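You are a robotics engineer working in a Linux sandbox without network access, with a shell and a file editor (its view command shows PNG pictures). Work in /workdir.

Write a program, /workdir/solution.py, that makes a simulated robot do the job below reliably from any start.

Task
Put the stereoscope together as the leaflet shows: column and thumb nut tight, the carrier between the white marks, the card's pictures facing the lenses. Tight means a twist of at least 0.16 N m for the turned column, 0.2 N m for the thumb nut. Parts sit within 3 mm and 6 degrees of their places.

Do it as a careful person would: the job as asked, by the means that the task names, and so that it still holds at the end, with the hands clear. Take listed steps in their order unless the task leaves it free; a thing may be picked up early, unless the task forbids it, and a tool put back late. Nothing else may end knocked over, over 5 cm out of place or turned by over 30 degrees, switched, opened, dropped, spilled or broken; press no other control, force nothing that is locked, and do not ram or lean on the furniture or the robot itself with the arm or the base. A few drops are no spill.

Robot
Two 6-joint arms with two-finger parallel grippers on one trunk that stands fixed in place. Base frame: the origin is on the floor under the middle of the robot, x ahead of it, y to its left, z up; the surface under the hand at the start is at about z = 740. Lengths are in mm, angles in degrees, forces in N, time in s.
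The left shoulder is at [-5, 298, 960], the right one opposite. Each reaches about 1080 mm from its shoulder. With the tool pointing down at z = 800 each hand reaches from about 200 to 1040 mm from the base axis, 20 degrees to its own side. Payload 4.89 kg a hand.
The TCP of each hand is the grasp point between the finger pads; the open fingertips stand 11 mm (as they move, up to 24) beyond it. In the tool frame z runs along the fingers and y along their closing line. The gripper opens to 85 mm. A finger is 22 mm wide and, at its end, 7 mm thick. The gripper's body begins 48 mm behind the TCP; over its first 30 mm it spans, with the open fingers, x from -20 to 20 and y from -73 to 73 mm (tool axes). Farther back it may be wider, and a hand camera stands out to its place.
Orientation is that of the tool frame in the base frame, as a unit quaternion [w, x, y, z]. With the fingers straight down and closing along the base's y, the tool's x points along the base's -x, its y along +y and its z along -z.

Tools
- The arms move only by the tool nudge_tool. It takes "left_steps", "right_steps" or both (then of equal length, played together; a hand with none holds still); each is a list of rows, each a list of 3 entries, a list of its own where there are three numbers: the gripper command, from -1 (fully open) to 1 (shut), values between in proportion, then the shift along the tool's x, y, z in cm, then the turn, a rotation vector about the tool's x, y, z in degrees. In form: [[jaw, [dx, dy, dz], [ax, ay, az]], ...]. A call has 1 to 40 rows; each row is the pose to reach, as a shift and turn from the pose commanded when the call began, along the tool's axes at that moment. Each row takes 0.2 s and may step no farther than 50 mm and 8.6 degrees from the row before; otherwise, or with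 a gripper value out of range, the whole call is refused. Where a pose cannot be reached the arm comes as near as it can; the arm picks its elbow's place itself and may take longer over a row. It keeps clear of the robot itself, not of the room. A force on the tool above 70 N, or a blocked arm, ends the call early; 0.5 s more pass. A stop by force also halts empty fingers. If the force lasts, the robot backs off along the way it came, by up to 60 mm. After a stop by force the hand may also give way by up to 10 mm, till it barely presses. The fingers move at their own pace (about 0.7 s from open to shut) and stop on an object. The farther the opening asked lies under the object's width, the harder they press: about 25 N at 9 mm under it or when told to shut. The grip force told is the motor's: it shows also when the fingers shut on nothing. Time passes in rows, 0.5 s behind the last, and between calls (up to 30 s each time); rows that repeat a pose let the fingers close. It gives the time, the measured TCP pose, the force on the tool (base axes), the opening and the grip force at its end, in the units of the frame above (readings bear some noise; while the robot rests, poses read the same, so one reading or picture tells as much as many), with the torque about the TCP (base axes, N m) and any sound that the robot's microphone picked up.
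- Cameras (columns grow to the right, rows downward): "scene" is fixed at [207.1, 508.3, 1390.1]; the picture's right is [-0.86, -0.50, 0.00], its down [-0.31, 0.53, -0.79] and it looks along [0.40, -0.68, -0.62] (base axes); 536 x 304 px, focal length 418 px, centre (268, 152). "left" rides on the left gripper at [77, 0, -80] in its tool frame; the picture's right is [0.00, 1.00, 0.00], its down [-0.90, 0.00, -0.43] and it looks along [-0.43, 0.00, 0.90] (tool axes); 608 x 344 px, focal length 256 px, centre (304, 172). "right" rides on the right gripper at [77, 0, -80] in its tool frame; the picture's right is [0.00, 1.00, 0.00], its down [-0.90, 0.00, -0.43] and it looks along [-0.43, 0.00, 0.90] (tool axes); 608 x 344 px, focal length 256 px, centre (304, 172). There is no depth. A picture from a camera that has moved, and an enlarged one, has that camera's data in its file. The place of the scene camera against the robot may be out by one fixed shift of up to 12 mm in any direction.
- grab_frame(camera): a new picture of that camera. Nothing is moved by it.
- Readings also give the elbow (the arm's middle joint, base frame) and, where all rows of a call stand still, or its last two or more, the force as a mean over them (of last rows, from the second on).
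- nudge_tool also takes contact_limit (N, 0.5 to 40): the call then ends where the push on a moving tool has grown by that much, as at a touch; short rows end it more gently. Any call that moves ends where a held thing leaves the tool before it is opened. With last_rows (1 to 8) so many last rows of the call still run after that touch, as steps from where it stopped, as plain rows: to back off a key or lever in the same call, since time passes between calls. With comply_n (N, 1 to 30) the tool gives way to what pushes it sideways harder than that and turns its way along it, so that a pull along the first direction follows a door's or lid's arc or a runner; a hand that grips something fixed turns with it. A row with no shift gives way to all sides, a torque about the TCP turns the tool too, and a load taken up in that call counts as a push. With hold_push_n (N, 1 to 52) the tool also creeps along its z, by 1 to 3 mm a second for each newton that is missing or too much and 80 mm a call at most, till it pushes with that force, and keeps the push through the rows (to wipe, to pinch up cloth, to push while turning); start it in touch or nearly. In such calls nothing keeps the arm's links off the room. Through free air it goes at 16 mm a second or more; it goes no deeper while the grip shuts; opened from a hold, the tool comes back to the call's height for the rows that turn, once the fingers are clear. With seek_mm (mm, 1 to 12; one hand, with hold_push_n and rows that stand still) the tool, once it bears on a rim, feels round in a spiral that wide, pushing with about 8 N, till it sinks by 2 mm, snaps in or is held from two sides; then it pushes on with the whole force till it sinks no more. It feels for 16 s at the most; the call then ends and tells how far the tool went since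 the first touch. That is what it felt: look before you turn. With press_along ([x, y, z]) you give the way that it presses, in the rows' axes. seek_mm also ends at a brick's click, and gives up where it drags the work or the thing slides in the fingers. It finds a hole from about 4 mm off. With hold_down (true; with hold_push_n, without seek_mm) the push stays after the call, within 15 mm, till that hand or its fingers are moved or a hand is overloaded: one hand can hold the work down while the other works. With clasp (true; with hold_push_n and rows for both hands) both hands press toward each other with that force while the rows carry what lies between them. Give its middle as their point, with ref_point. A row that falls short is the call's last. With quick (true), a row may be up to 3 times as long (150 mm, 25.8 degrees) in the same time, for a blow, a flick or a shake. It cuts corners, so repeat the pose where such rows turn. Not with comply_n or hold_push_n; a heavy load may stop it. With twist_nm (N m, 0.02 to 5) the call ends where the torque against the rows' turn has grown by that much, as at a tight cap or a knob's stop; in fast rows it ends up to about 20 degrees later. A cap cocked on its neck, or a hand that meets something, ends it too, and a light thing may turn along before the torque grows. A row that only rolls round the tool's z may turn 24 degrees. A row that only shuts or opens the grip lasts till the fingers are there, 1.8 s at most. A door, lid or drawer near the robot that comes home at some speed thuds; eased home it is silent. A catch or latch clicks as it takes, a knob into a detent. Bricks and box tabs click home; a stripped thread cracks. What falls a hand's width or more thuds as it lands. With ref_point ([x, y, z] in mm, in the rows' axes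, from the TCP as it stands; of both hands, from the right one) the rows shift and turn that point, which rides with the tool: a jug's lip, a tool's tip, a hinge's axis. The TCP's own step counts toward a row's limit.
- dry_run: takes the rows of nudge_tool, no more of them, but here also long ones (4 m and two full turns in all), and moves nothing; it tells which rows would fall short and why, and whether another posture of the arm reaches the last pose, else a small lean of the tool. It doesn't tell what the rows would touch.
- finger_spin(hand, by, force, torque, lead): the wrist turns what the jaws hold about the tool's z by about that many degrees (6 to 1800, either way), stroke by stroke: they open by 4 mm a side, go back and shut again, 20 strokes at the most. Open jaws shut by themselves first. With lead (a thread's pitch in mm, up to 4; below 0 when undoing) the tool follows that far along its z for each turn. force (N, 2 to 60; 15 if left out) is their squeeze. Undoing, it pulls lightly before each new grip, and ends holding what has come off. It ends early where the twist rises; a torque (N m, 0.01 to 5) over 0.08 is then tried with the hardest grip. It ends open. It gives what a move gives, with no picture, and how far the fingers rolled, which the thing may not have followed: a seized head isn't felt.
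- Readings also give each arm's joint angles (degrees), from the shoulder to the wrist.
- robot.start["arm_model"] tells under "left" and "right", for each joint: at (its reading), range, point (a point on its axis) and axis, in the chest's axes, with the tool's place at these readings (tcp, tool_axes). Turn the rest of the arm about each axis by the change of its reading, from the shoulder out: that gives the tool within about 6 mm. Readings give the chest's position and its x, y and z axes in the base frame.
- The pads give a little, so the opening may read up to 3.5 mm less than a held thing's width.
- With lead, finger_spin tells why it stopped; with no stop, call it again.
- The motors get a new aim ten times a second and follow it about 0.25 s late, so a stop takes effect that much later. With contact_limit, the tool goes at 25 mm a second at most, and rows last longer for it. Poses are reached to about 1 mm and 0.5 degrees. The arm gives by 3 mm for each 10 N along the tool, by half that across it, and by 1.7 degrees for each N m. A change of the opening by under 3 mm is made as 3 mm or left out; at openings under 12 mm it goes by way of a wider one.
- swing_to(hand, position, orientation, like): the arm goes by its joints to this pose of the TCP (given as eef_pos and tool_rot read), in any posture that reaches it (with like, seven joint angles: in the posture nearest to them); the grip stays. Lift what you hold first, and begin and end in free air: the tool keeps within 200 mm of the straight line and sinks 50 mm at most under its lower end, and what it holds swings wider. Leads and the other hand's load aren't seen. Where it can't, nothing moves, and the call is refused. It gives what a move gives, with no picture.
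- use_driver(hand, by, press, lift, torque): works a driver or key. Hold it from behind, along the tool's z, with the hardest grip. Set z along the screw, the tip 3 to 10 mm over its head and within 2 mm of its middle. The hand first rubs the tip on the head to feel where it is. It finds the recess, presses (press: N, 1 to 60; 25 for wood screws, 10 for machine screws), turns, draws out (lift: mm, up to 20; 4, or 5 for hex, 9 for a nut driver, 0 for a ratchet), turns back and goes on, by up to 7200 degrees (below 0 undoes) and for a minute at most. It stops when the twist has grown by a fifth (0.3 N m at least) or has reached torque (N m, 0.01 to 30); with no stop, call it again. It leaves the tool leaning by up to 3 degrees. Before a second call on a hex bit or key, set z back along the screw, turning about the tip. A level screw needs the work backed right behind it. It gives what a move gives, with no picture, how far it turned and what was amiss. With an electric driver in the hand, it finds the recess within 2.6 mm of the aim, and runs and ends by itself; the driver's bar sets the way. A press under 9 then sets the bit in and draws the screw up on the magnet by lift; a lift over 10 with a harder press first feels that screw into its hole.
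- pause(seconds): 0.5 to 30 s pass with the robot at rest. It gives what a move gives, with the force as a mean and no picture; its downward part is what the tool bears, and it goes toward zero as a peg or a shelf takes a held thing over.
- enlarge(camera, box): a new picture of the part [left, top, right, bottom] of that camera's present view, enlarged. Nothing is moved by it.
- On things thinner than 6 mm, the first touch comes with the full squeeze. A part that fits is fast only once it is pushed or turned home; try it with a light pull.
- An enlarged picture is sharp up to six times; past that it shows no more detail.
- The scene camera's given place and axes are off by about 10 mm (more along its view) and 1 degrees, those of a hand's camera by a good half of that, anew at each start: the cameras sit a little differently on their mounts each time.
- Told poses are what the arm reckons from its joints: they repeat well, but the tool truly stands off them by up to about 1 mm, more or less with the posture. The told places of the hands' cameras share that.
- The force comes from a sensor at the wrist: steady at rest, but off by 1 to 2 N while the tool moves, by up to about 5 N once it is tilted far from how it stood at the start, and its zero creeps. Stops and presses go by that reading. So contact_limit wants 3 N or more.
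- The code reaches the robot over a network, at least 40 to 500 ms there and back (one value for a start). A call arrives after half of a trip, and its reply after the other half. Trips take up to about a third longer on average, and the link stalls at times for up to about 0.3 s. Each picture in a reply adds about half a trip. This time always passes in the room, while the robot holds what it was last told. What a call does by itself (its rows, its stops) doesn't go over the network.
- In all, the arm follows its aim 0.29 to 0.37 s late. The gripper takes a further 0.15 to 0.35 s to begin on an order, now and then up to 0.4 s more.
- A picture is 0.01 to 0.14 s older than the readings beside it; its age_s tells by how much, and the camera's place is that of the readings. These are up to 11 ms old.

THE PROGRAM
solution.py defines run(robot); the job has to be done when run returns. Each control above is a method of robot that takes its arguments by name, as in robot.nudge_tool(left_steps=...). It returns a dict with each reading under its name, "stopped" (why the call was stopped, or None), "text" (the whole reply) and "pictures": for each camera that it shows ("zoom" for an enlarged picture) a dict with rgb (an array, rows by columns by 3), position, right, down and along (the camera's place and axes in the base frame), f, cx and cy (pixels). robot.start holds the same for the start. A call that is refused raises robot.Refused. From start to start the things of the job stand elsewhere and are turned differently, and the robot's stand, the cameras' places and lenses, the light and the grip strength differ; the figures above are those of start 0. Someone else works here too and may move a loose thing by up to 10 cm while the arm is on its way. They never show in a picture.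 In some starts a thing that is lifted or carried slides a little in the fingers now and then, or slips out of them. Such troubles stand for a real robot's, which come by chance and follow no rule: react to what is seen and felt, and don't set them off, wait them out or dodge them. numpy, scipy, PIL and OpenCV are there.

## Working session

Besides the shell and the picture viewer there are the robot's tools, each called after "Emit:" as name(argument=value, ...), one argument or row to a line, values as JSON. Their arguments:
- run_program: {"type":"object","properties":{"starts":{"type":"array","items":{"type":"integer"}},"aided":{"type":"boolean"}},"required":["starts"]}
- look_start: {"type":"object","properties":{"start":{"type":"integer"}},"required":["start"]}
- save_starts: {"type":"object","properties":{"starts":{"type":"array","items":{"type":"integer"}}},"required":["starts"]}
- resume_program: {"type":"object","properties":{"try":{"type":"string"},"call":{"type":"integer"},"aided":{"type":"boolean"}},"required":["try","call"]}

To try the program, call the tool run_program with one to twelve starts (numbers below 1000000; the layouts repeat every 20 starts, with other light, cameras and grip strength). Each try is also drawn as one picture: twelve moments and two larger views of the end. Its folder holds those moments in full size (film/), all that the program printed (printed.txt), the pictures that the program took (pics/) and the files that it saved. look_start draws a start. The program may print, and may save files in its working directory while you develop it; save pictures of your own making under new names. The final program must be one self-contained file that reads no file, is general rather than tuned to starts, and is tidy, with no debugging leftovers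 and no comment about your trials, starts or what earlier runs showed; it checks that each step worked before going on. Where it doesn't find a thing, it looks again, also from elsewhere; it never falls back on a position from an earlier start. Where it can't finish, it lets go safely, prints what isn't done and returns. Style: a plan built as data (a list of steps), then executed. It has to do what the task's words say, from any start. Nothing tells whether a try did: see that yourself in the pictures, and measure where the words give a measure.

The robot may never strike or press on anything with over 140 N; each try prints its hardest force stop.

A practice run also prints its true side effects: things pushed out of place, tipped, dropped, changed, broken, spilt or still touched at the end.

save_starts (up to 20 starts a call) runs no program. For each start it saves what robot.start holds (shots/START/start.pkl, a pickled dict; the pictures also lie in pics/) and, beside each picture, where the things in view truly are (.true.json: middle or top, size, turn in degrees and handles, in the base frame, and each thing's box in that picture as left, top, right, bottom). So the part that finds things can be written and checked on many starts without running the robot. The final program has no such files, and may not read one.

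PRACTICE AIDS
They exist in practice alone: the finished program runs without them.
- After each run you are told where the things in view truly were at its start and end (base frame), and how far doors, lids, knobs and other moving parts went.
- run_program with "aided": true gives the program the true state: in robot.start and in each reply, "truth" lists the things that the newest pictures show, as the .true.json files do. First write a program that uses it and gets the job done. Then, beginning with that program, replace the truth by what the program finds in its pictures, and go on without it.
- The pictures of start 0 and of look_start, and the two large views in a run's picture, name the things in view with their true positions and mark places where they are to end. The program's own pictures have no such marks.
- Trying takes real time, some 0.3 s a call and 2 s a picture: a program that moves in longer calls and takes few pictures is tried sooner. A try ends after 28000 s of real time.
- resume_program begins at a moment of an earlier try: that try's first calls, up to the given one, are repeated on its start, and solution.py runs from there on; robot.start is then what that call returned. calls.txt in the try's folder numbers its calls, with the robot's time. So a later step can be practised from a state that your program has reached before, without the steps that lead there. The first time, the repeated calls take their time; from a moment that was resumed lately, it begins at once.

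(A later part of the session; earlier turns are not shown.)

```bash
cd /workdir; cat dev/src/20_vision.py
```

```text
# ----------------------------------------------------------------------------------------------------------------
# Pictures, and fitting shapes to their edges
# ----------------------------------------------------------------------------------------------------------------

CAMERA = frame((77, 0, -80), np.array([[0, 1, 0], [-0.9026, 0, -0.4306], [-0.4306, 0, 0.9026]]).T)
CAMERA[:3, :3] = Rotation.from_matrix(CAMERA[:3, :3]).as_matrix()
DEGREE = np.pi / 180


class Mount:
    """How a hand camera truly sits against its told place, and the hues that the table has in its pictures."""
    SPREAD = np.array([5.0, 4.0, 8.0, 0.6, 0.6, 0.6])

    def __init__(self):
        self.pose, self.table = np.eye(4), np.zeros(3)


class View:
    """A picture of a hand camera; screens are the bodies that may hide something in it.

    Emphasis tells how much the edges count that run down the picture, and those that run across it.
    """

    def __init__(self, picture, tcp, mount, screens=()):
        self.rgb, self.mount, self.screens = picture['rgb'], mount, list(screens)
        self.emphasis = np.ones(2)
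        axes = Rotation.from_matrix(np.c_[picture['right'], picture['down'], picture['along']]).as_matrix()
        self.tool = frame(tcp, axes @ CAMERA[:3, :3].T)
        self.told = self.tool @ CAMERA
        self.f, self.centre = picture['f'], np.array([picture['cx'], picture['cy']]) - 0.5
        self.size = np.array(self.rgb.shape[1::-1])
        red, green, blue = np.moveaxis(self.rgb.astype(np.float32), 2, 0)
        self.tones = np.dstack([(red + green + blue) / 3, red - green, green - blue])

    @property
    def pose(self):
        return self.told @ self.mount.pose

    def from_tool(self, emphasis=(1, 1)):
        """The same view in the tool's frame, for things that ride with the tool."""
        view, back = copy.copy(self), inv(self.tool)
        view.told, view.tool, view.emphasis = CAMERA, np.eye(4), np.array(emphasis)
        view.screens = [replace(body, pose=back @ body.pose) for body in self.screens]
        return view

    def without(self, body):
        view = copy.copy(self)
        view.screens = [screen for screen in self.screens if screen is not body]
        return view

    def pixels(self, points):
        local = apply(inv(self.pose), points)
        return self.centre + self.f * local[..., :2] / np.maximum(local[..., 2:], 1e-3)

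    def holds(self, pixels, margin=0):
        return ((pixels >= margin) & (pixels <= self.size - 1 - margin)).all(-1)

    def hidden(self, points, owner=None):
        return hidden(points, self.pose[:3, 3], [body for body in self.screens if body is not owner])

    def worth(self):
        """For each pixel, how much it tells about the table: nothing where a finger is, little where it looks far."""
        columns, rows = np.meshgrid(*[np.arange(n) for n in self.size])
        rays = unit(np.dstack([columns - self.centre[0], rows - self.centre[1], np.full(rows.shape, self.f)]))
        worth = (np.maximum(0, -rays @ self.pose[2, :3]) ** 3).astype(np.float32)
        for piece in self.screens[-1].shape.pieces:
            corners = np.clip(self.pixels(apply(self.screens[-1].pose, piece.points)), -5000, 5000)
            cv2.fillConvexPoly(worth, cv2.convexHull(corners.astype(np.int32)), 0)
        return cv2.erode(worth, np.ones((7, 7)), borderValue=0)


def sample(image, pixels):
    flat = pixels.reshape(len(pixels), -1, 2).astype(np.float32)
    values = cv2.remap(image, flat[..., 0], flat[..., 1], cv2.INTER_LINEAR, borderMode=cv2.BORDER_REPLICATE)
    return values.reshape(pixels.shape[:-1] + image.shape[2:])


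class Trace:
    """The picture's edges across one body's outline in one view, and how the outline moves with the poses."""
    STEPS, PEAKS = 24, 4

    def __init__(self, view, body, reach):
        to_camera = inv(view.pose) @ body.pose
        at, along, index, contour = body.shape.outline(inv(to_camera)[:3, 3])
        local, tangent = apply(to_camera, at), along @ to_camera[:3, :3].T
        depth = np.maximum(local[:, 2:], 1e-3)
        pixels = view.centre + view.f * local[:, :2] / depth
        course = tangent[:, :2] - local[:, :2] / depth * tangent[:, 2:]
        keep = view.holds(pixels, 4) & (norm(course, axis=1) > 0.2)
        keep[keep] = ~view.hidden(apply(body.pose, at[keep]), body)
        self.count = int(keep.sum())
        if not self.count:
            return
        at, local, depth, course = at[keep], local[keep], depth[keep], course[keep]
        self.index, self.contour, self.pixels = index[keep], contour[keep], pixels[keep]
        self.weight = np.minimum(norm(course, axis=1), 1) * np.where(self.contour, 1.0, 0.5)
        self.scale = view.f / float(np.median(depth))
        course = unit(course)
        self.normal = np.c_[-course[:, 1], course[:, 0]]
        self.weight *= self.normal ** 2 @ view.emphasis
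        lever = np.c_[self.normal, -(self.normal * local[:, :2] / depth).sum(1)] * view.f / depth / self.scale
        self.by_mount = -np.c_[lever, np.cross(local, lever) * DEGREE]
        lever = lever @ to_camera[:3, :3]
        self.by_pose = np.c_[lever, np.cross(at, lever) * DEGREE]
        self._find_edges(view, course, reach)

    def _find_edges(self, view, course, reach):
        step = max(0.5, reach * self.scale / self.STEPS)
        steps = np.arange(-self.STEPS - 4, self.STEPS + 5) * step
        aside = np.array([-1, -0.5, 0, 0.5, 1]) * np.clip(0.7 * self.scale, 1.5, 5)
        tones = cv2.GaussianBlur(view.tones, (0, 0), step / 2) if step > 1 else view.tones
        grid = (self.pixels[:, None, None] + steps[:, None, None] * self.normal[:, None, None]
                + aside[:, None] * course[:, None, None])
        profile = sample(tones, grid).mean(2)
        width = max(1.0, 1.0 / step)
        slope = ndimage.gaussian_filter1d(profile, width, axis=1, order=1) * width * 2.5
        level = ndimage.uniform_filter1d(profile[..., 0], 9, axis=1) + 25
        strength = np.sqrt((slope ** 2) @ np.array([1.0, 2.0, 2.0])) / level
        before, middle, after = strength[:, 3:-5], strength[:, 4:-4], strength[:, 5:-3]
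        self.step = step / self.scale
        self.response = middle / (middle + 0.15)
        peaks = np.where((middle > before) & (middle >= after), middle, 0)
        best = np.argsort(-peaks, 1)[:, :self.PEAKS]
        before, middle, after, peaks = (np.take_along_axis(a, best, 1) for a in (before, middle, after, peaks))
        fine = np.clip(0.5 * (before - after) / np.minimum(before - 2 * middle + after, -1e-6), -0.5, 0.5)
        self.offsets = (best - self.STEPS + fine) * self.step
        self.strengths = peaks ** 2 / (peaks ** 2 + 0.12 ** 2)

    def match(self, moved, tolerance):
        """For an outline moved by so much: each point's distance from its edge, and how far to trust that."""
        misses = self.offsets - moved[:, None]
        likely = self.strengths * np.exp(-0.5 * (misses / tolerance) ** 2)
        total = likely.sum(1)
        return (likely * misses).sum(1) / (total + 1e-9), self.weight * np.minimum(total, 1)


def outer(spread, axes):
    """The stiffness that holds a pose within a spread, which is given along and about other axes than its own."""
    change = np.zeros((6, 6))
    change[:3, :3] = change[3:, 3:] = axes[:3, :3]
    change[:3, 3:] = np.cross(axes[:3, 3], axes[:3, :3].T).T * DEGREE
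    return change.T @ np.diag(1 / np.array(spread, float) ** 2) @ change


@dataclass
class Guess:
    """A body to be fitted to its views. It lies within spread of its present pose, along and about the given axes."""
    body: Body
    views: list
    spread: tuple
    axes: np.ndarray = None

    def __post_init__(self):
        self.pose = self.body.pose.copy()
        self.axes = frame(self.body.middle) if self.axes is None else self.axes
        self.stiffness = outer(self.spread, inv(self.axes) @ self.pose)

    def search(self, reach, swing, freedoms=(0, 1, 5)):
        """Moves the body to the best place on a grid of shifts and one turn, numbered as in spread."""
        traces = [t for t in (Trace(view, self.body, 1.6 * reach) for view in self.views) if t.count]
        shifts = np.linspace(-reach, reach, 21)
        swings = np.linspace(-swing, swing, 11) if swing else [0]
        combinations = list(itertools.product(*[shifts] * (len(freedoms) - 1), swings))
        grid = np.zeros((len(combinations), 6))
        grid[:, freedoms] = combinations
        axes = inv(self.body.pose) @ self.axes
        turns = grid[:, 3:] @ axes[:3, :3].T
        moves = np.c_[grid[:, :3] @ axes[:3, :3].T + np.cross(axes[:3, 3], turns) * DEGREE, turns]
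        scores = -1e-6 * (grid ** 2).sum(1)
        for t in traces:
            some = np.arange(0, t.count, 1 + t.count // 200)
            places = np.clip(np.rint(moves @ t.by_pose[some].T / t.step).astype(int) + t.STEPS, 0, 2 * t.STEPS)
            scores += t.response[some, places] @ t.weight[some] * t.count / len(some)
        self.body.pose = self.body.pose @ axes @ from_vector(grid[scores.argmax()]) @ inv(axes)


def fit(guesses, reaches=(3.0, 1.5, 1.0), mount=None):
    """Fits bodies, and a camera's mount if one is given, to the edges in their views.

    Returns for each body the share of its outline that lies on edges.
    """
    free = [g.body for g in guesses] + ([mount] if mount else [])
    priors = [g.pose for g in guesses] + ([np.eye(4)] if mount else [])
    stiffness = block_diag(*[g.stiffness for g in guesses], *([np.diag(mount.SPREAD ** -2)] if mount else []))
    for reach in reaches:
        traces = [(k, Trace(view, g.body, reach)) for k, g in enumerate(guesses) for view in g.views]
        traces = [(k, t) for k, t in traces if t.count]
        strain = np.concatenate([to_vector(inv(prior) @ thing.pose) for prior, thing in zip(priors, free)])
        change = np.zeros(len(strain))
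        for narrowing in (0.6, 0.45, 0.35, 0.25, 0.2, 0.2):
            matrix, pull = stiffness.copy(), -stiffness @ (strain + change)
            for k, t in traces:
                columns = np.r_[6 * k:6 * k + 6, 6 * len(guesses):len(strain)]
                slopes = np.c_[t.by_pose, t.by_mount] if mount else t.by_pose
                misses, trust = t.match(slopes @ change[columns], max(reach * narrowing, 0.7 / t.scale))
                weighed = slopes.T * trust / (0.6 ** 2 + (1.5 / t.scale) ** 2)
                matrix[np.ix_(columns, columns)] += weighed @ slopes
                pull[columns] += weighed @ misses
            change += np.linalg.solve(matrix, pull)
        for k, thing in enumerate(free):
            thing.pose = thing.pose @ from_vector(change[6 * k:6 * k + 6])
    return [edge_share(g.body, g.views) for g in guesses]


def edge_share(body, views):
    """The share of a body's visible outline that lies on edges of the pictures."""
    traces = [t for t in (Trace(view, body, 1.0) for view in views) if t.count]
    found = sum(t.match(np.zeros(t.count), max(0.5, 1.0 / t.scale))[1].sum() for t in traces)
    return float(found / (sum(t.weight.sum() for t in traces) + 5))


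def locate(body, views, spread, reach=6.0):
    """Fits a body that is expected within reach of its pose; returns the share of its outline that was found."""
    guess = Guess(body, views, spread)
    share, near = fit([guess], (2.0, 1.2, 0.8))[0], body.pose
    if reach > 3:
        looks_round = TURNS.get(body.kind, 1) > 2 and abs(body.pose[2, 2]) > 0.9
        guess.search(reach, 0 if looks_round else min(10.0, reach / body.shape.radius / DEGREE))
        farther = fit([guess], (2.0, 1.2, 0.8))[0] if max(gap(near, body.pose)) > 0.5 else 0.0
        if farther > share + 0.02:
            return farther
    body.pose = near
    return share


def hues(rgb):
    """Red over green, green over blue and brightness, as logarithms."""
    red, green, blue = np.moveaxis(np.log(np.asarray(rgb, float) + 8), -1, 0)
    return np.stack([red - green, green - blue, (red + green + blue) / 3], -1)


def skin_hues(body, some, view):
    """Which of some points of a body's skin the view shows, and their hues against the table's."""
    normals = body.shape.skin_normals[some] @ body.pose[:3, :3].T
    points, eye = apply(body.pose, body.shape.skin[some]) + 0.3 * normals, view.pose[:3, 3]
    pixels = view.pixels(points)
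    seen = view.holds(pixels) & ((unit(eye - points) * normals).sum(1) > 0.3)
    seen[seen] = ~(view.hidden(points[seen], body) | hidden(points[seen], eye, [body]))
    return seen, hues(sample(view.rgb, np.clip(pixels, 0, view.size))[seen]) - view.mount.table


def colour_share(body, views):
    """How well the views show a body's colours at its pose, from 0 to 1; each of its main materials counts alike."""
    some = np.random.default_rng(0).permutation(len(body.shape.skin))[:300]
    some = some[np.isin(body.shape.skin_materials[some], list(COLOURS))]
    materials = body.shape.skin_materials[some]
    means, spreads = np.array([COLOURS[material] for material in materials]).transpose(1, 0, 2)
    matches, counts = np.zeros(len(some)), np.zeros(len(some))
    for view in views:
        seen, found = skin_hues(body, some, view)
        matches[seen] += np.exp(-0.25 * (((found - means[seen]) / spreads[seen]) ** 2).sum(1))
        counts += seen
    groups = [materials == m for m in set(materials) if counts[materials == m].sum() > 0.08 * counts.sum()]
    return float(np.mean([matches[group].sum() / counts[group].sum() for group in groups])) if groups else 0.0


def facing(card, views):
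    """Which way the card's pictures face: above zero toward its -x, as they should, and zero if no face shows.

    The back is plain; the pictures have a light sky over a dark sea.
    """
    (x, y, z), votes = card.shape.skin.T, 0.0
    for view, side in itertools.product(views, SIDES):
        (low, sea), (high, sky) = (skin_hues(card, (x * side > 0.7) & (abs(y) < 75) & (abs(z - height) < 6), view)
                                   for height in (24, 47))
        shown = min(low.mean(), high.mean())
        if shown > 0.25:
            votes -= side * shown * np.clip((np.median(sky[:, 2]) - np.median(sea[:, 2])) / 0.38 - 1, -1, 1)
    return votes
```

```bash
cd /workdir; cat dev/src/25_hand.py dev/src/30_search.py
```

```text
# ----------------------------------------------------------------------------------------------------------------
# The gripper and the arm
# ----------------------------------------------------------------------------------------------------------------

WIDEST = 85.0
DOWN = turn(y=180)
STICKING = np.array([0.6, 0.6, 0.6, 0.3, 0.3, 0.4])


def fingertip(opening):
    """How far the fingertips stand beyond the TCP."""
    return 11 + 0.955 * (np.sqrt(57.15 ** 2 - (opening / 2 - 5.1) ** 2) - 43.2)


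def pad_shape(opening):
    half, tip = opening / 2 + 0.1, fingertip(opening)
    profile = [(10.85, tip - 37), (10.85, tip - 3), (9.95, tip - 0.9), (7.85, tip)]
    pads = [Piece([(a * x, side * y, z) for a in SIDES for y in (half, half + 6.8) for x, z in profile], 'pad')
            for side in SIDES]
    return Shape(pads, spacing=1.0)


@functools.cache
def finger_shape(opening):
    """The fingers and their links, as far as they block the camera's view."""
    half, tip = opening / 2, fingertip(opening)
    pieces = []
    for side in SIDES:
        pieces += [box(11.5, (side * (half - 0.3), side * (half + 8)), (tip - 38, tip + 0.7), 'pad'),
                   box(8.5, (side * (half + 7), side * (half + 15)), (tip - 38, tip - 4), 'pad'),
                   Piece([(a * x, side * y, z) for a in SIDES for x, y, z in (
                       (15, half, tip - 38), (15, half + 17, tip - 34), (15, half + 36, tip - 42),
                       (15, 76, -66), (20, half, tip - 44), (20, 5, -78))], 'pad')]
    return Shape(pieces, spacing=50)


def row_of_balls(a, b, radius, count):
    return np.c_[np.linspace(a, b, count), np.full(count, radius)]


@functools.cache
def hand_balls(opening):
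    """Balls (x, y, z, radius) in the tool frame that cover the gripper and its camera."""
    half, tip = opening / 2, fingertip(opening)
    knuckle = (half + 26, tip - 44)
    rows = [row_of_balls((x, half + y, tip - (1 if abs(x) < 9 else 2)), (x, half + y, tip - 36), 1, 11)
            for x in (-10, -7, -3.5, 0, 3.5, 7, 10) for y in (1, 6)]
    rows += [row_of_balls((x, half + 10, tip - 9), (x, half + 10, tip - 37), 4, 6) for x in (-3.5, 3.5)]
    rows += [row_of_balls((x, half + 8, tip - 43), (x, *knuckle), 7, 3) for x in (-8, 0, 8)]
    rows += [row_of_balls((x, *knuckle), (x, 60 + opening / 20, -64), 8, 5) for x in (-7, 7)]
    rows += [row_of_balls((x, half + 8, tip - 46), (x, 13, -75), 7, 5) for x in (-13, 0, 13)]
    rows += [[(0, 0, -63, 15), (0, 18, -63, 15), (0, 25, -85, 20), (0, 50, -78, 14), (-40, 12, -90, 20),
              (-40, 12, -110, 20), (90, 5, -92, 22), (62, 0, -110, 12), (0, 0, -135, 45), (0, 0, -175, 45)]]
    balls = np.vstack(rows)
    return np.vstack([balls, balls * (1, -1, 1, 1)])


def placed(pose, balls):
    return np.c_[apply(pose, balls[:, :3]), balls[:, 3]]


class Trouble(Exception):
    """A step did not go as it should."""


@dataclass
class Load:
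    """A part in a hand: where it came from, what the tool bore without it, its pose in the hand (grip),
    and how it last showed there in a picture (seen, share).
    """
    body: Body
    hold: Hold
    origin: np.ndarray
    free: float
    grip: np.ndarray
    seen: np.ndarray = None
    share: float = 0.0


class Link:
    """The robot and its newest readings."""

    def __init__(self, robot):
        self.robot, self.readings = robot, dict(robot.start)

    def call(self, control, **arguments):
        try:
            reply = getattr(self.robot, control)(**arguments)
        except self.robot.Refused as refusal:
            raise Trouble(f'{control} was refused: {refusal}') from refusal
        self.readings.update(reply)
        return reply


class Arm:
    """One arm with its gripper and its camera."""
    UPPER, FORE, SIDEWAYS, WRIST, TOOL = 425.0, 392.2, 134.0, 100.0, 242.0
    ROLL = 168.0

    def __init__(self, link, side):
        self.link, self.side, self.mount = link, side, Mount()
        self.mirror = np.array([1, -1 if side == 'left' else 1, 1])
        self.base = np.add(link.readings['chest position'], link.readings['arm_model'][side]['point'][0])
        self.aim, self.commanded = WIDEST, self.pose
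        self.load, self.pads = None, []
        view = self._view(link.readings['pictures'][side], [])
        self.mount.table, self.first_view = np.median(hues(view.rgb[view.worth() > 0.5]), 0), view

    @property
    def pose(self):
        w, x, y, z = self.link.readings[self.side + '_tool_rot']
        return frame(self.link.readings[self.side + '_eef_pos'], Rotation.from_quat([x, y, z, w]).as_matrix())

    @property
    def opening(self):
        return float(np.clip(self.link.readings[self.side + '_opening'], 0, WIDEST + 0.5))

    @property
    def twist(self):
        """The torque that works against a clockwise turn of a tool that points down."""
        return self.link.readings[self.side + '_ft_torque'][2]

    @property
    def cargo(self):
        """Points of what the hand holds, as balls in the tool frame."""
        return np.zeros((0, 4)) if self.load is None else self.load.body.balls(self.load.grip)

    @property
    def pinch(self):
        """In the tool frame: the middle of the pads, with z pointing the way that a held thing would slide."""
        return shift(z=fingertip(self.opening) - 6) @ turn(y=heading(-self.pose[2, [2, 0]]))

    def weigh(self):
        """The downward force on the tool at rest."""
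        return -self.link.call('pause', seconds=0.8)[self.side + '_mean force'][2]

    def holds(self):
        """Whether the fingers still stand apart as on their load."""
        return self.opening > max(0.9, self.load.hold.width - 8)

    def height_over(self, seat):
        if not self.holds():
            raise Trouble(f'the {self.load.body.kind} has slipped out of the fingers')
        return (self.pose @ self.load.grip)[2, 3] - seat[2, 3]

    def _wrist(self, position, z):
        """The wrist's middle, the normal of the arm's plane and the last link but one, as on a right arm."""
        z = z * self.mirror
        wrist = (position - self.base) * self.mirror - self.TOOL * z
        bearing = np.arctan2(wrist[1], wrist[0]) - np.arcsin(self.SIDEWAYS / max(norm(wrist[:2]), self.SIDEWAYS))
        inward = np.array([-np.sin(bearing), np.cos(bearing), 0])
        return wrist, inward, unit(np.cross(z, inward))

    def roll(self, pose):
        """The last joint's angle at a pose."""
        link = self._wrist(pose[:3, 3], pose[:3, 2])[2]
        x, z = pose[:3, 0] * self.mirror, pose[:3, 2] * self.mirror
        return float(np.degrees(np.arctan2(np.cross(-link, x) @ z, -link @ x)))

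    def rolled(self, position, z, roll):
        """The pose with that position, tool axis and angle of the last joint."""
        link = self._wrist(position, z)[2]
        x = -(link * np.cos(roll * DEGREE) + np.cross(z * self.mirror, link) * np.sin(roll * DEGREE)) * self.mirror
        return frame(position, np.c_[x, np.cross(z, x), z])

    def links(self, pose):
        """Balls that cover the arm at a pose, or None where the pose is beyond its joints."""
        wrist, inward, link = self._wrist(pose[:3, 3], pose[:3, 2])
        z, ahead = pose[:3, 2] * self.mirror, np.cross(inward, UP)
        joint = wrist - self.WRIST * link - (self.SIDEWAYS - 7) * inward
        along, span = joint @ ahead, np.hypot(joint @ ahead, joint[2])
        if not (240 < span < 806 and along > 130 and abs(z @ inward) < 0.94 and abs(self.roll(pose)) < self.ROLL):
            return None
        lean = np.arctan2(along, joint[2]) - np.arccos(
            (self.UPPER ** 2 + span ** 2 - self.FORE ** 2) / (2 * self.UPPER * span))
        elbow = self.UPPER * (np.sin(lean) * ahead + np.cos(lean) * UP) + 7 * inward
        if not -55 < heading((link @ ahead, link[2])) + heading((joint[2] - elbow[2], along - elbow @ ahead)) < 200:
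            return None
        balls = np.vstack([row_of_balls(138 * inward, elbow + 131 * inward, 60, 7),
                           row_of_balls(elbow, elbow + 65 * inward, 62, 2), row_of_balls(elbow, joint, 46, 8),
                           row_of_balls(joint - 8 * inward, joint + 127 * inward - 15 * link, 50, 4),
                           row_of_balls(wrist - 55 * link, wrist, 48, 2),
                           row_of_balls(wrist - 15 * z, wrist + 45 * z, 50, 2)])
        return np.c_[balls[:, :3] * self.mirror + self.base, balls[:, 3]]

    def bulk(self, pose):
        """Large balls round the arm and its hand, which the other arm keeps out of."""
        hand, links = placed(pose, np.array([(0, 0, -30, 80), (60, 0, -90, 60), (0, 0, -150, 50)])), self.links(pose)
        return hand if links is None else np.vstack([hand, links])

    def swing(self, a, b, step=44.0, swing=7.0):
        """Poses from a (left out) to b along a line, on which the last joint turns evenly."""
        rolls = self.roll(a), self.roll(b)
        rough = norm(b[:3, 3] - a[:3, 3]) / step, abs(rolls[1] - rolls[0]) / swing, gap(a, b)[1] / swing
        for count in itertools.count(int(max(1, *np.ceil(rough)))):
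            shares = np.arange(1, count + 1) / count
            poses = [self.rolled(a[:3, 3] + (b[:3, 3] - a[:3, 3]) * s, unit(a[:3, 2] + (b[:3, 2] - a[:3, 2]) * s),
                                 rolls[0] + (rolls[1] - rolls[0]) * s) for s in shares]
            if count > 150 or all(gap(p, q)[1] < swing + 1 for p, q in zip([a] + poses, poses)):
                return poses

    def play(self, poses, opening=None, **options):
        """Takes the tool through the poses, one to a row; returns the last reply."""
        self.aim = self.aim if opening is None else float(np.clip(opening, 0, WIDEST))
        poses = list(poses)
        while True:
            moves = [to_vector(inv(self.commanded) @ pose) for pose in poses[:40]]
            moves = list(itertools.takewhile(lambda v: norm(v[3:]) < 165, moves))
            reply = self.send(moves, **options)
            if not reply['stopped'] and 'hold_push_n' not in options:
                miss = to_vector(inv(poses[len(moves) - 1]) @ self.pose)
                self.commanded = self.pose @ inv(from_vector(np.clip(0.65 * miss, -STICKING, STICKING)))
            poses = poses[len(moves):]
            if reply['stopped'] or not poses:
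                return reply

    def send(self, moves, **options):
        """One call of rows, each a shift and a rotation vector from the commanded pose."""
        rows = [[1 - 2 * self.aim / WIDEST, (v[:3] / 10).tolist(), v[3:].tolist()] for v in np.array(moves, float)]
        reply = self.link.call('nudge_tool', **{self.side + '_steps': rows}, **options)
        sunk = 0 if reply['stopped'] else 0.45 * options.get('hold_push_n', 0)
        self.commanded = self.pose @ shift(z=sunk)
        return reply

    def move(self, poses, **options):
        """Plays the poses; it is an error if anything stops the tool on its way."""
        stopped = self.play(poses, **options)['stopped']
        if stopped:
            raise Trouble(f'the {self.side} arm was stopped ({stopped})')

    def settle(self, goal, point=np.eye(4)):
        """Corrects the pose until a point that rides with the tool is where the goal puts it."""
        for _ in range(2):
            distance, twist = gap(self.pose @ point, goal @ point)
            if distance < 0.5 and twist < 0.6:
                break
            self.move([shift(1.5, 1.5, 1.5) @ goal] * 2 + [goal] * 2)

    def set_fingers(self, opening):
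        self.aim, commanded = opening, self.commanded
        self.send([np.zeros(6)])
        self.commanded = commanded

    def picture(self, screens, points=None):
        """A new view, enlarged to the given points if there are any."""
        if points is None:
            picture = self.link.call('grab_frame', camera=self.side)['pictures'][self.side]
        else:
            picture = self.link.call('enlarge', camera=self.side, box=self._window(points))['pictures']['zoom']
        return self._view(picture, screens)

    def _view(self, picture, screens):
        view = View(picture, self.pose[:3, 3], self.mount, screens)
        view.screens.append(Body(finger_shape(round(self.opening)), view.tool))
        return view

    def _window(self, points):
        whole = self.link.robot.start['pictures'][self.side]
        size = np.array(whole['rgb'].shape[1::-1])
        local = apply(inv(self.pose @ CAMERA @ self.mount.pose), points)
        pixels = np.clip((whole['cx'], whole['cy']) + whole['f'] * local[:, :2] / np.maximum(local[:, 2:], 20), 0, size)
        half = size / 2 * np.clip(((np.ptp(pixels, axis=0) + 8) / size).max(), 1 / 6, 0.9)
        middle = np.clip((pixels.min(0) + pixels.max(0)) / 2, half, size - half)
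        return np.rint(np.r_[middle - half, middle + half]).astype(int).tolist()


# ----------------------------------------------------------------------------------------------------------------
# Searching the table for a shape
# ----------------------------------------------------------------------------------------------------------------

STANDING = (5, 5, 0.6, 0.15, 0.15, 5)
LEANING = (5, 5, 0.8, 2, 2, 5)
MOUNTED = (5, 5, 1.0, 0.5, 0.5, 5)
FREE = (5, 5, 5, 4, 4, 5)


@functools.cache
def rests(kind):
    """The poses in which a part can rest on the floor of its frame, over the origin; the upright one is first."""
    shape = SHAPES[kind]
    planes, poses = ConvexHull(shape.corners).equations, []
    for down in [-UP] + [np.array(way, float) for way in FALLS.get(kind, ())]:
        heights = -(planes[:, :3] @ shape.middle + planes[:, 3])
        normal = planes[np.argmax(planes[:, :3] @ down / heights), :3] if down[2] >= 0 else down
        pose = frame(axes=Rotation.align_vectors([-UP], [normal])[0].as_matrix())
        poses.append(shift(*-apply(pose, shape.middle)[:2], -apply(pose, shape.corners)[:, 2].min()) @ pose)
    return poses


@functools.cache
def postures(kind):
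    """A part's rests, followed by the poses that it takes when it is propped up at one side or another."""
    corners, poses = SHAPES[kind].corners, list(rests(kind))
    for rest, way in itertools.product(rests(kind), np.array([X, Y, np.negative(X), np.negative(Y)])):
        step = min(17.0, 22 / np.ptp(apply(rest, corners) @ way) / DEGREE)
        for tilt in np.arange(step, min(36.0, 4.5 * step), step):
            pose = turn(*np.cross(way, UP) * tilt) @ rest
            poses.append(raised(pose, -apply(pose, corners)[:, 2].min()))
    return poses


@functools.cache
def floors(kind):
    """Where the floor lies in a part's frame, for each way in which it can rest."""
    return np.array([likeness @ inv(rest) for rest in rests(kind) for likeness in likenesses(kind)])


def floor_under(kind, pose):
    """The most level of the floors on which a part could rest at a pose."""
    return pose @ floors(kind)[np.argmax(floors(kind)[:, :3, 2] @ pose[2, :3])]


def is_askew(kind, pose):
    return angle(floor_under(kind, pose)[:3, 2], UP) > 6


@functools.cache
def levels(kind):
    """The heights at which a part usually stands: on the table, in the holder and at its place."""
    return np.array([TABLE] + [TABLE + slot[2] for slot in SLOTS.get(kind, ())]
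                    + [seat_height(name) for name in STEPS if name.split()[0] == kind])


def straightened(kind, pose):
    """A part's pose, made a resting one on a usual level as far as it differs only a little from that."""
    if is_askew(kind, pose):
        return pose
    floor = floor_under(kind, pose)
    height = max(floor[2, 3], TABLE)
    level = levels(kind)[np.argmin(abs(levels(kind) - height))]
    return levelled(floor, level if abs(level - height) < 3.2 else height) @ inv(floor) @ pose


def standing(body):
    """How far the pose of a loose thing may differ from the expected one."""
    if is_askew(body.kind, body.pose):
        return FREE
    return LEANING if body.kind in SLOTS or body.pose[2, 2] < 0.99 else STANDING


@functools.cache
def stencil(kind, posture):
    """Points on the level edges that a resting part shows from above, and the headings of the edges there."""
    pose, rows = postures(kind)[posture], []
    for eye in circle(190, 400, sides=8):
        at, along, _, contour = SHAPES[kind].outline(apply(inv(pose), eye))
        at, along = apply(pose, at), along @ pose[:3, :3].T
        weight = np.where(contour, 1, 0.3) * (1 - along[:, 2] ** 2) ** 2 * (at[:, 2] < Scan.LAYER * (Scan.LAYERS - 1))
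        rows.append(np.c_[at, np.arctan2(along[:, 1], along[:, 0]) / DEGREE, weight])
    rows = np.vstack(rows)
    rows = rows[np.lexsort((rows[:, 1], rows[:, 0], rows[:, 2].round()))]
    shares = np.cumsum(rows[:, 4]) / rows[:, 4].sum()
    return rows[np.searchsorted(shares, (np.arange(130) + 0.5) / 130), :4]


class Scan:
    """The level edges in the space over a stretch of the table, gathered from several views."""
    CELL, LAYER, LAYERS, HEADINGS, RIM = 3.0, 4.0, 31, 8, 80

    def __init__(self, views, low=(270, -740), high=(1130, 330), floor=TABLE):
        self.low, self.floor = np.array(low, float), floor
        self.size = tuple(np.ceil((high - self.low) / self.CELL).astype(int).tolist())
        self.edges = np.zeros((self.LAYERS, self.size[1], self.size[0]), np.complex64)
        seen, self.maps = np.full(self.edges.shape, 0.15, np.float32), {}
        for view in views:
            image = np.dstack([cv2.GaussianBlur(view.tones, (0, 0), 0.9), view.worth()])
            lens = np.array([[view.f, 0, view.centre[0]], [0, view.f, view.centre[1]], [0, 0, 1]])
            for layer in range(self.LAYERS):
                plane = inv(view.pose) @ shift(*self.low, floor + layer * self.LAYER)
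                warp = lens @ (plane[:3, [0, 1, 3]] * (self.CELL, self.CELL, 1))
                flat = cv2.warpPerspective(image, warp, self.size, flags=cv2.INTER_LINEAR | cv2.WARP_INVERSE_MAP)
                dx, dy = (cv2.Sobel(flat, -1, *way, scale=0.25) for way in ((1, 0), (0, 1)))
                xx, yy, xy = (cv2.transform(a * b, np.float32([[1, 2, 2, 0]])) for a, b in ((dx, dx), (dy, dy), (dx, dy)))
                worth = cv2.erode(flat[..., 3].copy(), None)
                gain = worth / (xx + yy + (0.12 * (flat[..., 0] + 25)) ** 2)
                self.edges[layer].real += (yy - xx) * gain
                self.edges[layer].imag -= 2 * xy * gain
                seen[layer] += worth
        self.edges /= seen

    def along(self, layer, way):
        """How clearly an edge runs along one of the headings in each cell of a layer, with a rim of empty cells."""
        if (layer, way) not in self.maps:
            response = (self.edges[layer] * np.exp(-2j * np.pi * way / self.HEADINGS)).real
            self.maps[layer, way] = np.pad(np.rint(100 * response).astype(np.int8), self.RIM)
        return self.maps[layer, way]

    def wall(self):
        """The y of the wall on the right, from the long edge at its foot; None if there is no such edge."""
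        xs, ys = (self.low[i] + self.CELL * np.arange(self.size[i]) for i in (0, 1))
        clearness = self.edges[0].real[:, (xs > 380) & (xs < 900)].mean(1) * (ys < -480)
        return ys[clearness.argmax()] if clearness.max() > 0.2 else None

    def places(self, kind, posture=0):
        """A resting part where it matches the edges, as (score, body), the best first."""
        points, rest = stencil(kind, posture), postures(kind)[posture]
        span = 60 if kind == 'leaflet' else 360 / (TURNS.get(kind, 1) if abs(rest[2, 2]) > 0.999 else 1)
        count = 1 if span < 45 else int(np.ceil(span * DEGREE * min(140, SHAPES[kind].radius) / 5))
        best, yaws = np.full(self.size[::-1], -1, np.int16), np.zeros(self.size[::-1])
        for yaw in (np.arange(count) / count - 0.5) * span:
            cells = np.rint(apply(turn(z=yaw), points[:, :3]) / (self.CELL, self.CELL, self.LAYER)).astype(int)
            ways = np.rint((points[:, 3] + yaw) * self.HEADINGS / 180).astype(int) % self.HEADINGS
            score = np.zeros_like(best)
            for (x, y, layer), way in zip((cells + (self.RIM, self.RIM, 0)).tolist(), ways.tolist()):
                score += self.along(layer, way)[y:y + self.size[1], x:x + self.size[0]]
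            yaws[score > best] = yaw
            np.maximum(best, score, out=best)
        rows, columns = np.nonzero((best == ndimage.maximum_filter(best, 9)) & (best > 0))
        for i in np.argsort(-best[rows, columns])[:300]:
            cell = rows[i], columns[i]
            place = shift(*(self.low + self.CELL * np.array(cell[::-1])), self.floor) @ turn(z=yaws[cell])
            yield best[cell] / (100 * len(points)), Body(SHAPES[kind], place @ rest, kind)


def reversed_pose(body):
    """The body's pose if it were the other way round in the same place."""
    over = turn(x=180) if body.kind in ('nut', 'lens') else turn(z=180)
    return body.pose @ shift(*body.shape.middle) @ over @ shift(*-body.shape.middle)


def overlap(a, b):
    """Whether two bodies take up the same space, rather than just touch."""
    if norm(a.middle - b.middle) > a.shape.radius + b.shape.radius:
        return False
    return norm(a.middle - b.middle) < 8 or any(
        np.mean(x.shape.distance(apply(inv(x.pose) @ y.pose, y.shape.sparse)) < -0.5) > 0.08 for x, y in ((a, b), (b, a)))


@dataclass
class Find:
    """A body as fitted to views, and how well its edges and its colours agree with them."""
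    body: Body
    edges: float = 0.0
    colours: float = 0.0

    @property
    def rating(self):
        return self.edges + self.colours

    @property
    def rank(self):
        return self.sure, self.likely, self.rating

    @property
    def likely(self):
        return (self.edges > 0.42 and self.colours > 0.3) or (self.edges > 0.68 and self.colours > 0.1)

    @property
    def sure(self):
        return self.edges > 0.54 and self.colours > 0.42


def examine(body, views, spread, reach=5.0, bias=0.1):
    """Fits a copy of the body to the views; if its two ends differ, it is turned round where that wins by the bias."""
    views, finds = [view.without(body) for view in views], []
    mistakable = body.kind in ('rail', 'hood', 'nut') or (body.kind == 'lens' and body.pose[2, 2] < 0.5)
    for pose in [body.pose] + ([reversed_pose(body)] if mistakable else []):
        trial = replace(body, pose=pose)
        finds.append(Find(trial, locate(trial, views, spread, reach), colour_share(trial, views)))
    find = finds[-1] if finds[-1].rating > finds[0].rating + bias else finds[0]
    if body.kind == 'card' and facing(find.body, views) < -3 * bias:
        find.body.pose = reversed_pose(find.body)
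    return find


def candidates(streams, views, allowed, count=3):
    """The most promising of the bodies that scans suggest."""
    places = heapq.merge(*streams, key=lambda place: -place[0])
    places = list(itertools.islice((place for place in places if allowed(place[1])), 7 * count))
    places = [place for place in places if place[0] > places[0][0] - 0.15]
    yield from (body for _, body in sorted(places, key=lambda p: -p[0] - 0.4 * colour_share(p[1], views))[:count])


def best_find(bodies, views, bias=0.0, eager=True):
    """Examines bodies one by one; if eager, only until one is sure."""
    best = Find(None)
    for body in bodies:
        find = examine(body, views, standing(body), 15 if body.kind == 'leaflet' else 5, bias)
        best = max(best, find, key=lambda f: f.rank)
        if best.sure and eager:
            break
    return best
```

```bash
cd /workdir; cat dev/src/40_room.py
```

```text
# ----------------------------------------------------------------------------------------------------------------
# Planning: free ways, grips and viewpoints
# ----------------------------------------------------------------------------------------------------------------

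NEIGHBOURS = Shape([box((-700, 300), (30, 700), (0, 40), 'air'), box((-700, 300), (160, 700), (0, 130), 'air'),
                    box((0, 300), (100, 700), (0, 270), 'air')], spacing=200)

PARKED = dict(left=shift(380, 380, 1130) @ DOWN, right=shift(380, -340, 1130) @ DOWN)


def space(a, b):
    """The least distance between two sets of balls."""
    return (cdist(a[:, :3], b[:, :3]) - a[:, 3:] - b[:, 3]).min()


@dataclass
class Grasp:
    """How an arm takes a part (the part then lying at start), and the pose in which it is to leave it."""
    arm: Arm
    hold: Hold
    lean: float
    tool: np.ndarray
    start: np.ndarray
    end: np.ndarray
    cost: float


class Room:
    """What stands on the table, and where the arms may go."""
    HOVER, TRANSIT, SNUG, SAG = 70.0, 105.0, 1.4, 25.0

    def __init__(self, arms):
        self.arms, self.bodies, self.fences = arms, {}, []
        self.wall, self.back = -1000.0, 1200.0
        self.tried = collections.Counter()

    def fence_in(self):
        """Keeps the arms out of the place to the left of the parts, and from behind the leaflet."""
        leaflet = self.bodies['leaflet'].balls()
        left = max(body.balls()[:, 1].max() for body in self.bodies.values())
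        self.fences = [Body(NEIGHBOURS, shift(leaflet[:, 0].min(), left, TABLE))]
        self.back = leaflet[:, 0].max() + 10

    def other(self, arm):
        return self.arms[1 - self.arms.index(arm)]

    def others(self, *left_out):
        busy = list(left_out) + [arm.load.body for arm in self.arms if arm.load]
        return [body for body in self.bodies.values() if body not in busy] + self.fences

    def clearance(self, balls, bodies):
        low, high = (balls[:, :3] - balls[:, 3:]).min(0), (balls[:, :3] + balls[:, 3:]).max(0)
        near = [b for b in bodies if norm(np.clip(b.middle, low, high) - b.middle) < b.shape.radius + 40]
        return min([low[2] - TABLE, low[1] - self.wall - 10, self.back - high[0]] + [b.clearance(balls) for b in near])

    def room_at(self, arm, pose, opening, bodies, cargo=()):
        """How much room there is round an arm, its hand and its cargo (balls in the tool frame) at a pose."""
        links = arm.links(pose)
        if links is None:
            return -100.0
        hand = placed(pose, np.vstack([hand_balls(round(opening)), *cargo]))
        return min(self.clearance(links, bodies) - 3, self.clearance(hand, bodies))

    def room_below(self, arm, pose, bodies):
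        """How much room would be left round the arm's load at a pose if it slid down in the fingers."""
        return self.clearance(placed(raised(pose, -self.SAG), arm.cargo), bodies) if arm.load else 40.0

    def route(self, arm, goal):
        """Poses that lead the arm and what it holds to the goal, or None."""
        bodies, cargo = self.others(), arm.cargo
        still = self.other(arm).bulk(self.other(arm).pose)

        def room(pose):
            return np.array([self.room_at(arm, pose, arm.opening, bodies, [cargo]), space(arm.bulk(pose), still),
                             self.room_below(arm, pose, bodies)])

        def above(pose, height):
            pose = raised(pose, max(0.0, height - pose[2, 3]))
            inward = unit((arm.base - pose[:3, 3]) * (1, 1, 0))
            return next((p for p in (shift(*inward * d) @ pose for d in range(0, 200, 20)) if arm.links(p) is not None),
                        pose)

        def wanted(pose):
            return np.min([(13.5, 13.5, 3)] + [least for at, least in ends if apart(at, pose) < 80], 0)

        start = above(arm.pose, 0)
        ends = [(pose, np.maximum(room(pose), (-20, -20, -50)) - 1.5) for pose in (start, goal)]
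        hanging = np.vstack([hand_balls(round(arm.opening)), cargo])
        low = max(TABLE + self.TRANSIT + pose[2, 3] - placed(pose, hanging)[:, 2].min() for pose in (start, goal))
        low = low if apart(start, goal) > 120 else 0.0
        top = max(start[2, 3], goal[2, 3], low)
        centre = arm.rolled(np.array([560, arm.base[1] * 0.45, 1120]), -UP, (arm.roll(start) + arm.roll(goal)) / 2)
        detours = [[above(start, h), above(goal, h)] for h in (low, top, top + 40, top + 90, top + 150, top + 220)]
        detours += [[above(start, h), centre, above(goal, h)] for h in (top + 40, 1060, 1130)]
        backed = [pose @ shift(z=-100) for pose in (start, goal)]
        detours += [[backed[0], above(backed[0], h), above(backed[1], h), backed[1]] for h in (top + 90, top + 220)]
        detours += [[shift(*way) @ start, above(shift(*way) @ start, h), above(goal, h)]
                    for distance in (50, 100) for way in circle(distance, 0, sides=8) for h in (top + 10, top + 90)]
        for detour in detours:
            corners = [start] + detour + [goal]
            legs = [(a, b) for a, b in zip(corners, corners[1:]) if max(gap(a, b)) > 0.5] or [(start, goal)]
            if all((room(pose) >= wanted(pose)).all() for a, b in legs for pose in arm.swing(a, b, 16, 6)):
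                legs = [(arm.pose, start)] + legs if apart(arm.pose, start) > 1 else legs
                return [pose for a, b in legs for pose in arm.swing(a, b, *((36, 7) if arm.load else (44, 14))) + [b]]
        return None

    def handling_cost(self, arm, hold, tool, part, pose, rise, bodies):
        """The cost of gripping or releasing a part at a pose and moving it up from there, or None if that won't go."""
        at = straightened(part.kind, pose) @ tool
        lean, slant, least = angle(at[:3, 2], -UP), abs(at[2, 1]), 40.0
        if lean > 62 or slant > 0.35 or any(arm.links(raised(at, h)) is None for h in (0, rise)):
            return None
        parked = self.other(arm).bulk(PARKED[self.other(arm).side])
        if space(arm.bulk(raised(at @ shift(z=-self.HOVER), 170)), parked) < 15:
            return None
        for there, opening, near in ((at, hold.approach, bodies + [replace(part, pose=pose)]), (at, hold.width, bodies),
                                     (at @ shift(z=-self.HOVER), hold.approach, bodies),
                                     (at @ shift(z=-self.HOVER / 2), hold.approach, bodies),
                                     (raised(at, rise / 2), hold.width, bodies), (raised(at, rise), hold.width, bodies)):
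            least = min(least, self.room_at(arm, there, opening, near))
            if least < self.SNUG:
                return None
        return lean / 60 + max(0.0, lean - 45) / 25 + 3 * slant + (arm.roll(at) / 200) ** 2 + max(0.0, 5 - least) / 20

    def grasp(self, part, ends, rise, bodies, fitting=True, start=None):
        """The best way to bring a part from where it lies to one of the poses in ends, or None.

        Fitting is left to the right arm, and to the holds that are made for it. Ways that were tried count as worse.
        """
        start, turns, best = part.pose if start is None else start, likenesses(part.kind), None
        holds = [hold for hold in HOLDS[part.kind] if hold.fitting or not fitting]
        options = [(hold.cost + hold.fitting * abs(lean) / 60 + (arm.side == 'left') + 0.3 * self.tried[arm, hold, lean],
                    arm, hold, lean, flip) for arm in self.arms[:1 if fitting else 2] for hold in holds
                   for lean in hold.leans for flip in (SIDES if len(turns) == 1 else [1])]
        for cost, arm, hold, lean, flip in sorted(options, key=lambda option: option[0]):
            if best and cost > best.cost - 0.3:
                break
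            tool, chosen = hold.tool(lean, flip), []
            for poses in ([start], ends):
                rated = [(self.handling_cost(arm, hold, tool, part, p @ t, rise, bodies), p @ t)
                         for p in poses for t in turns]
                rated = [r for r in rated if r[0] is not None]
                if not rated:
                    break
                chosen.append(min(rated, key=lambda r: r[0]))
            else:
                total = cost + chosen[0][0] + chosen[1][0]
                if not best or total < best.cost:
                    best = Grasp(arm, hold, lean, tool, chosen[0][1], chosen[1][1], total)
        return best

    def rolls(self, arm, position, opening, bodies):
        """The widest range over which the last joint can turn a hand that points down there."""
        free = [(self.room_at(arm, arm.rolled(position, -UP, roll), opening, bodies) > self.SNUG, roll)
                for roll in range(-160, 161, 10)]
        runs = [[roll for _, roll in run] for is_free, run in itertools.groupby(free, lambda f: f[0]) if is_free]
        widest = max(runs, key=len, default=[])
        if len(widest) < 8:
            raise Trouble('there is no room to turn the hand')
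        return widest[0], widest[-1]

    def open_ground(self, part):
        """A place on the table for the part, with much room round it."""
        taken = np.vstack([body.balls() for body in self.others(part)])[:, :2]
        grid = np.array(list(itertools.product(range(440, 741, 20), np.arange(self.wall + 240, 60, 20))))
        room = cdist(grid, taken).min(1) - part.shape.radius
        return shift(*grid[np.argmax(np.minimum(room, 70) - 0.08 * norm(grid - (570, -150), axis=1))], TABLE)

    def drag(self, part):
        """How to slide a cramped part into the open: an arm, its pose with the shut fingertips on the part, and a shift."""
        bodies, balls = self.others(part), part.balls()
        taken = np.vstack([apply(body.pose, body.shape.skin[::5]) for body in bodies if body not in self.fences])[:, :2]
        room = np.clip(min(body.clearance(balls) for body in bodies), -1, 3) - 2

        def openness(way):
            points = balls[:, :2] + way[:2]
            return (min(70, cdist(points, taken).min(), (points[:, 1].min() - self.wall) / 2, points[:, 0].min() - 360)
                    - 0.1 * norm(way) - 0.08 * norm(points.mean(0) - (570, -150)))

        ways = sorted(np.vstack([circle(distance, 0, sides=16) for distance in (60, 100, 150)]), key=openness)[:-25:-1]
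        ways = [way for way in ways if all(body.clearance(balls + np.r_[way * share, 0]) > room
                                           for share in np.linspace(0.1, 1, 10) for body in bodies)]
        top = apply(part.pose, part.shape.skin[part.shape.skin_normals @ part.pose[2, :3] > 0.85])
        top = top[np.argsort(norm(top[:, :2] - part.middle[:2], axis=1))]
        for way, spot, lean, arm in itertools.product(ways[:5], top[:len(top) // 2:1 + len(top) // 8], (0, 30, 45, 58),
                                                      self.arms):
            for bearing, roll in itertools.product(range(0, 360, 30), (0, 180, 90, -90) if lean else [0]):
                axes = turn(z=bearing) @ turn(y=lean) @ DOWN @ turn(z=roll)
                tips = placed(axes, hand_balls(0)[hand_balls(0)[:, 3] == 1])[:, :3] - UP
                pose = shift(*spot - tips[tips[:, 2] < tips[:, 2].min() + 0.3].mean(0)) @ axes
                poses = [pose, raised(pose, 12), raised(pose, 12) @ shift(z=-self.HOVER)]
                poses += [shift(*way * share) @ pose for share in (0.33, 0.67, 1)]
                if (part.clearance(placed(raised(pose, 3), hand_balls(0))) > 0
                        and all(self.room_at(arm, there, 0, bodies) > self.SNUG for there in poses)):
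                    return arm, pose, way
        raise Trouble(f'there is no way to get at the {part.kind}')

    def slots(self, kind, others):
        """The poses in the holder that are meant for such a part and are free."""
        if kind not in SLOTS or 'holder' not in self.bodies:
            return []
        poses = [self.bodies['holder'].pose @ t @ shift(*slot) for t in likenesses('holder') for slot in SLOTS[kind]]
        return [pose for pose in poses if all(apart(pose, body.pose) > 60 for body in others if body.kind in SLOTS)]

    def stands(self, part):
        """Upright poses in which a part can be put aside."""
        if part.kind == 'card':
            return self.slots('card', self.others(part))
        ground = self.open_ground(part)
        return [ground @ turn(z=yaw) for yaw in range(0, 360 // TURNS.get(part.kind, 1), 30)]

    def showing_places(self, arm, near):
        """Tool poses near a given one at which the held part hangs over, and shows against, the bare table."""
        bodies, cargo = self.others(), arm.cargo

        def cost(pose):
            points, total = apply(pose, cargo[:, :3]), gap(pose, near)[0] / 450
            for eye, weight in (((pose @ CAMERA)[:3, 3], 1.0), (raised(pose, 1000)[:3, 3], 0.4)):
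                behind = eye + (points - eye) * (eye[2] - TABLE - 1) / np.maximum(eye[2] - points[:, 2:], 10)
                total += weight * hidden(behind, eye, bodies).mean()
            return total

        ways = [way for height in (15, 60) for r in (0, 50, 100) for way in circle(r, height, sides=8 if r else 1)]
        poses = sorted((shift(*way) @ near for way in ways), key=cost)
        return (pose for pose in poses if self.room_at(arm, pose, arm.opening, bodies, [cargo]) > 18
                and self.room_below(arm, pose, bodies) > 5)

    def viewpoints(self, arm, points, earlier=()):
        """Tool poses from which the arm's camera sees the points well and from a new side, the best first.

        A thin upright thing is best seen on its face.
        """
        middle = (points.min(0) + points.max(0)) / 2
        distance = max(210.0, 1.5 * norm(points - middle, axis=1).max())
        bodies, rated = self.others(), []
        face = np.linalg.eigh(np.cov(points[:, :2].T))[1][:, 0]
        face *= np.ptp(points[:, :2] @ face) < 10
        screens = [body for body in self.bodies.values() if body.clearance(np.c_[points[::5], 0 * points[::5, 0]]) > 1.2]

        def slant(tool):
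            sideways = unit(middle - (tool @ CAMERA)[:3, 3]) * (1, 1, 0)
            return sideways / max(0.43, norm(sideways))

        for bearing, lean, extra in itertools.product(range(0, 360, 30), (0, -20, 16), (0, 80)):
            axes = turn(z=bearing) @ DOWN @ turn(y=lean)
            along = (axes @ CAMERA)[:3, 2]
            eye = middle - along * (distance + extra)
            pose = shift(*(eye - (axes @ CAMERA)[:3, 3])) @ axes
            if arm.links(pose) is not None:
                novelty = min([0.7 * abs(np.cross(slant(pose), slant(tool))[2]) + 0.15 * norm(slant(pose) - slant(tool)) ** 2
                               for tool in earlier] + [1.1])
                effort = abs(arm.roll(pose) - arm.roll(arm.pose)) / 400 + abs(lean) / 100 + extra / 200
                rated.append((effort - novelty - 1.5 * abs(along[:2] @ face) + 2 * hidden(points, eye, screens).mean(), pose))
        for _, pose in sorted(rated, key=lambda r: r[0]):
            if self.room_at(arm, pose, arm.opening, bodies, [arm.cargo]) > 15:
                yield pose
```

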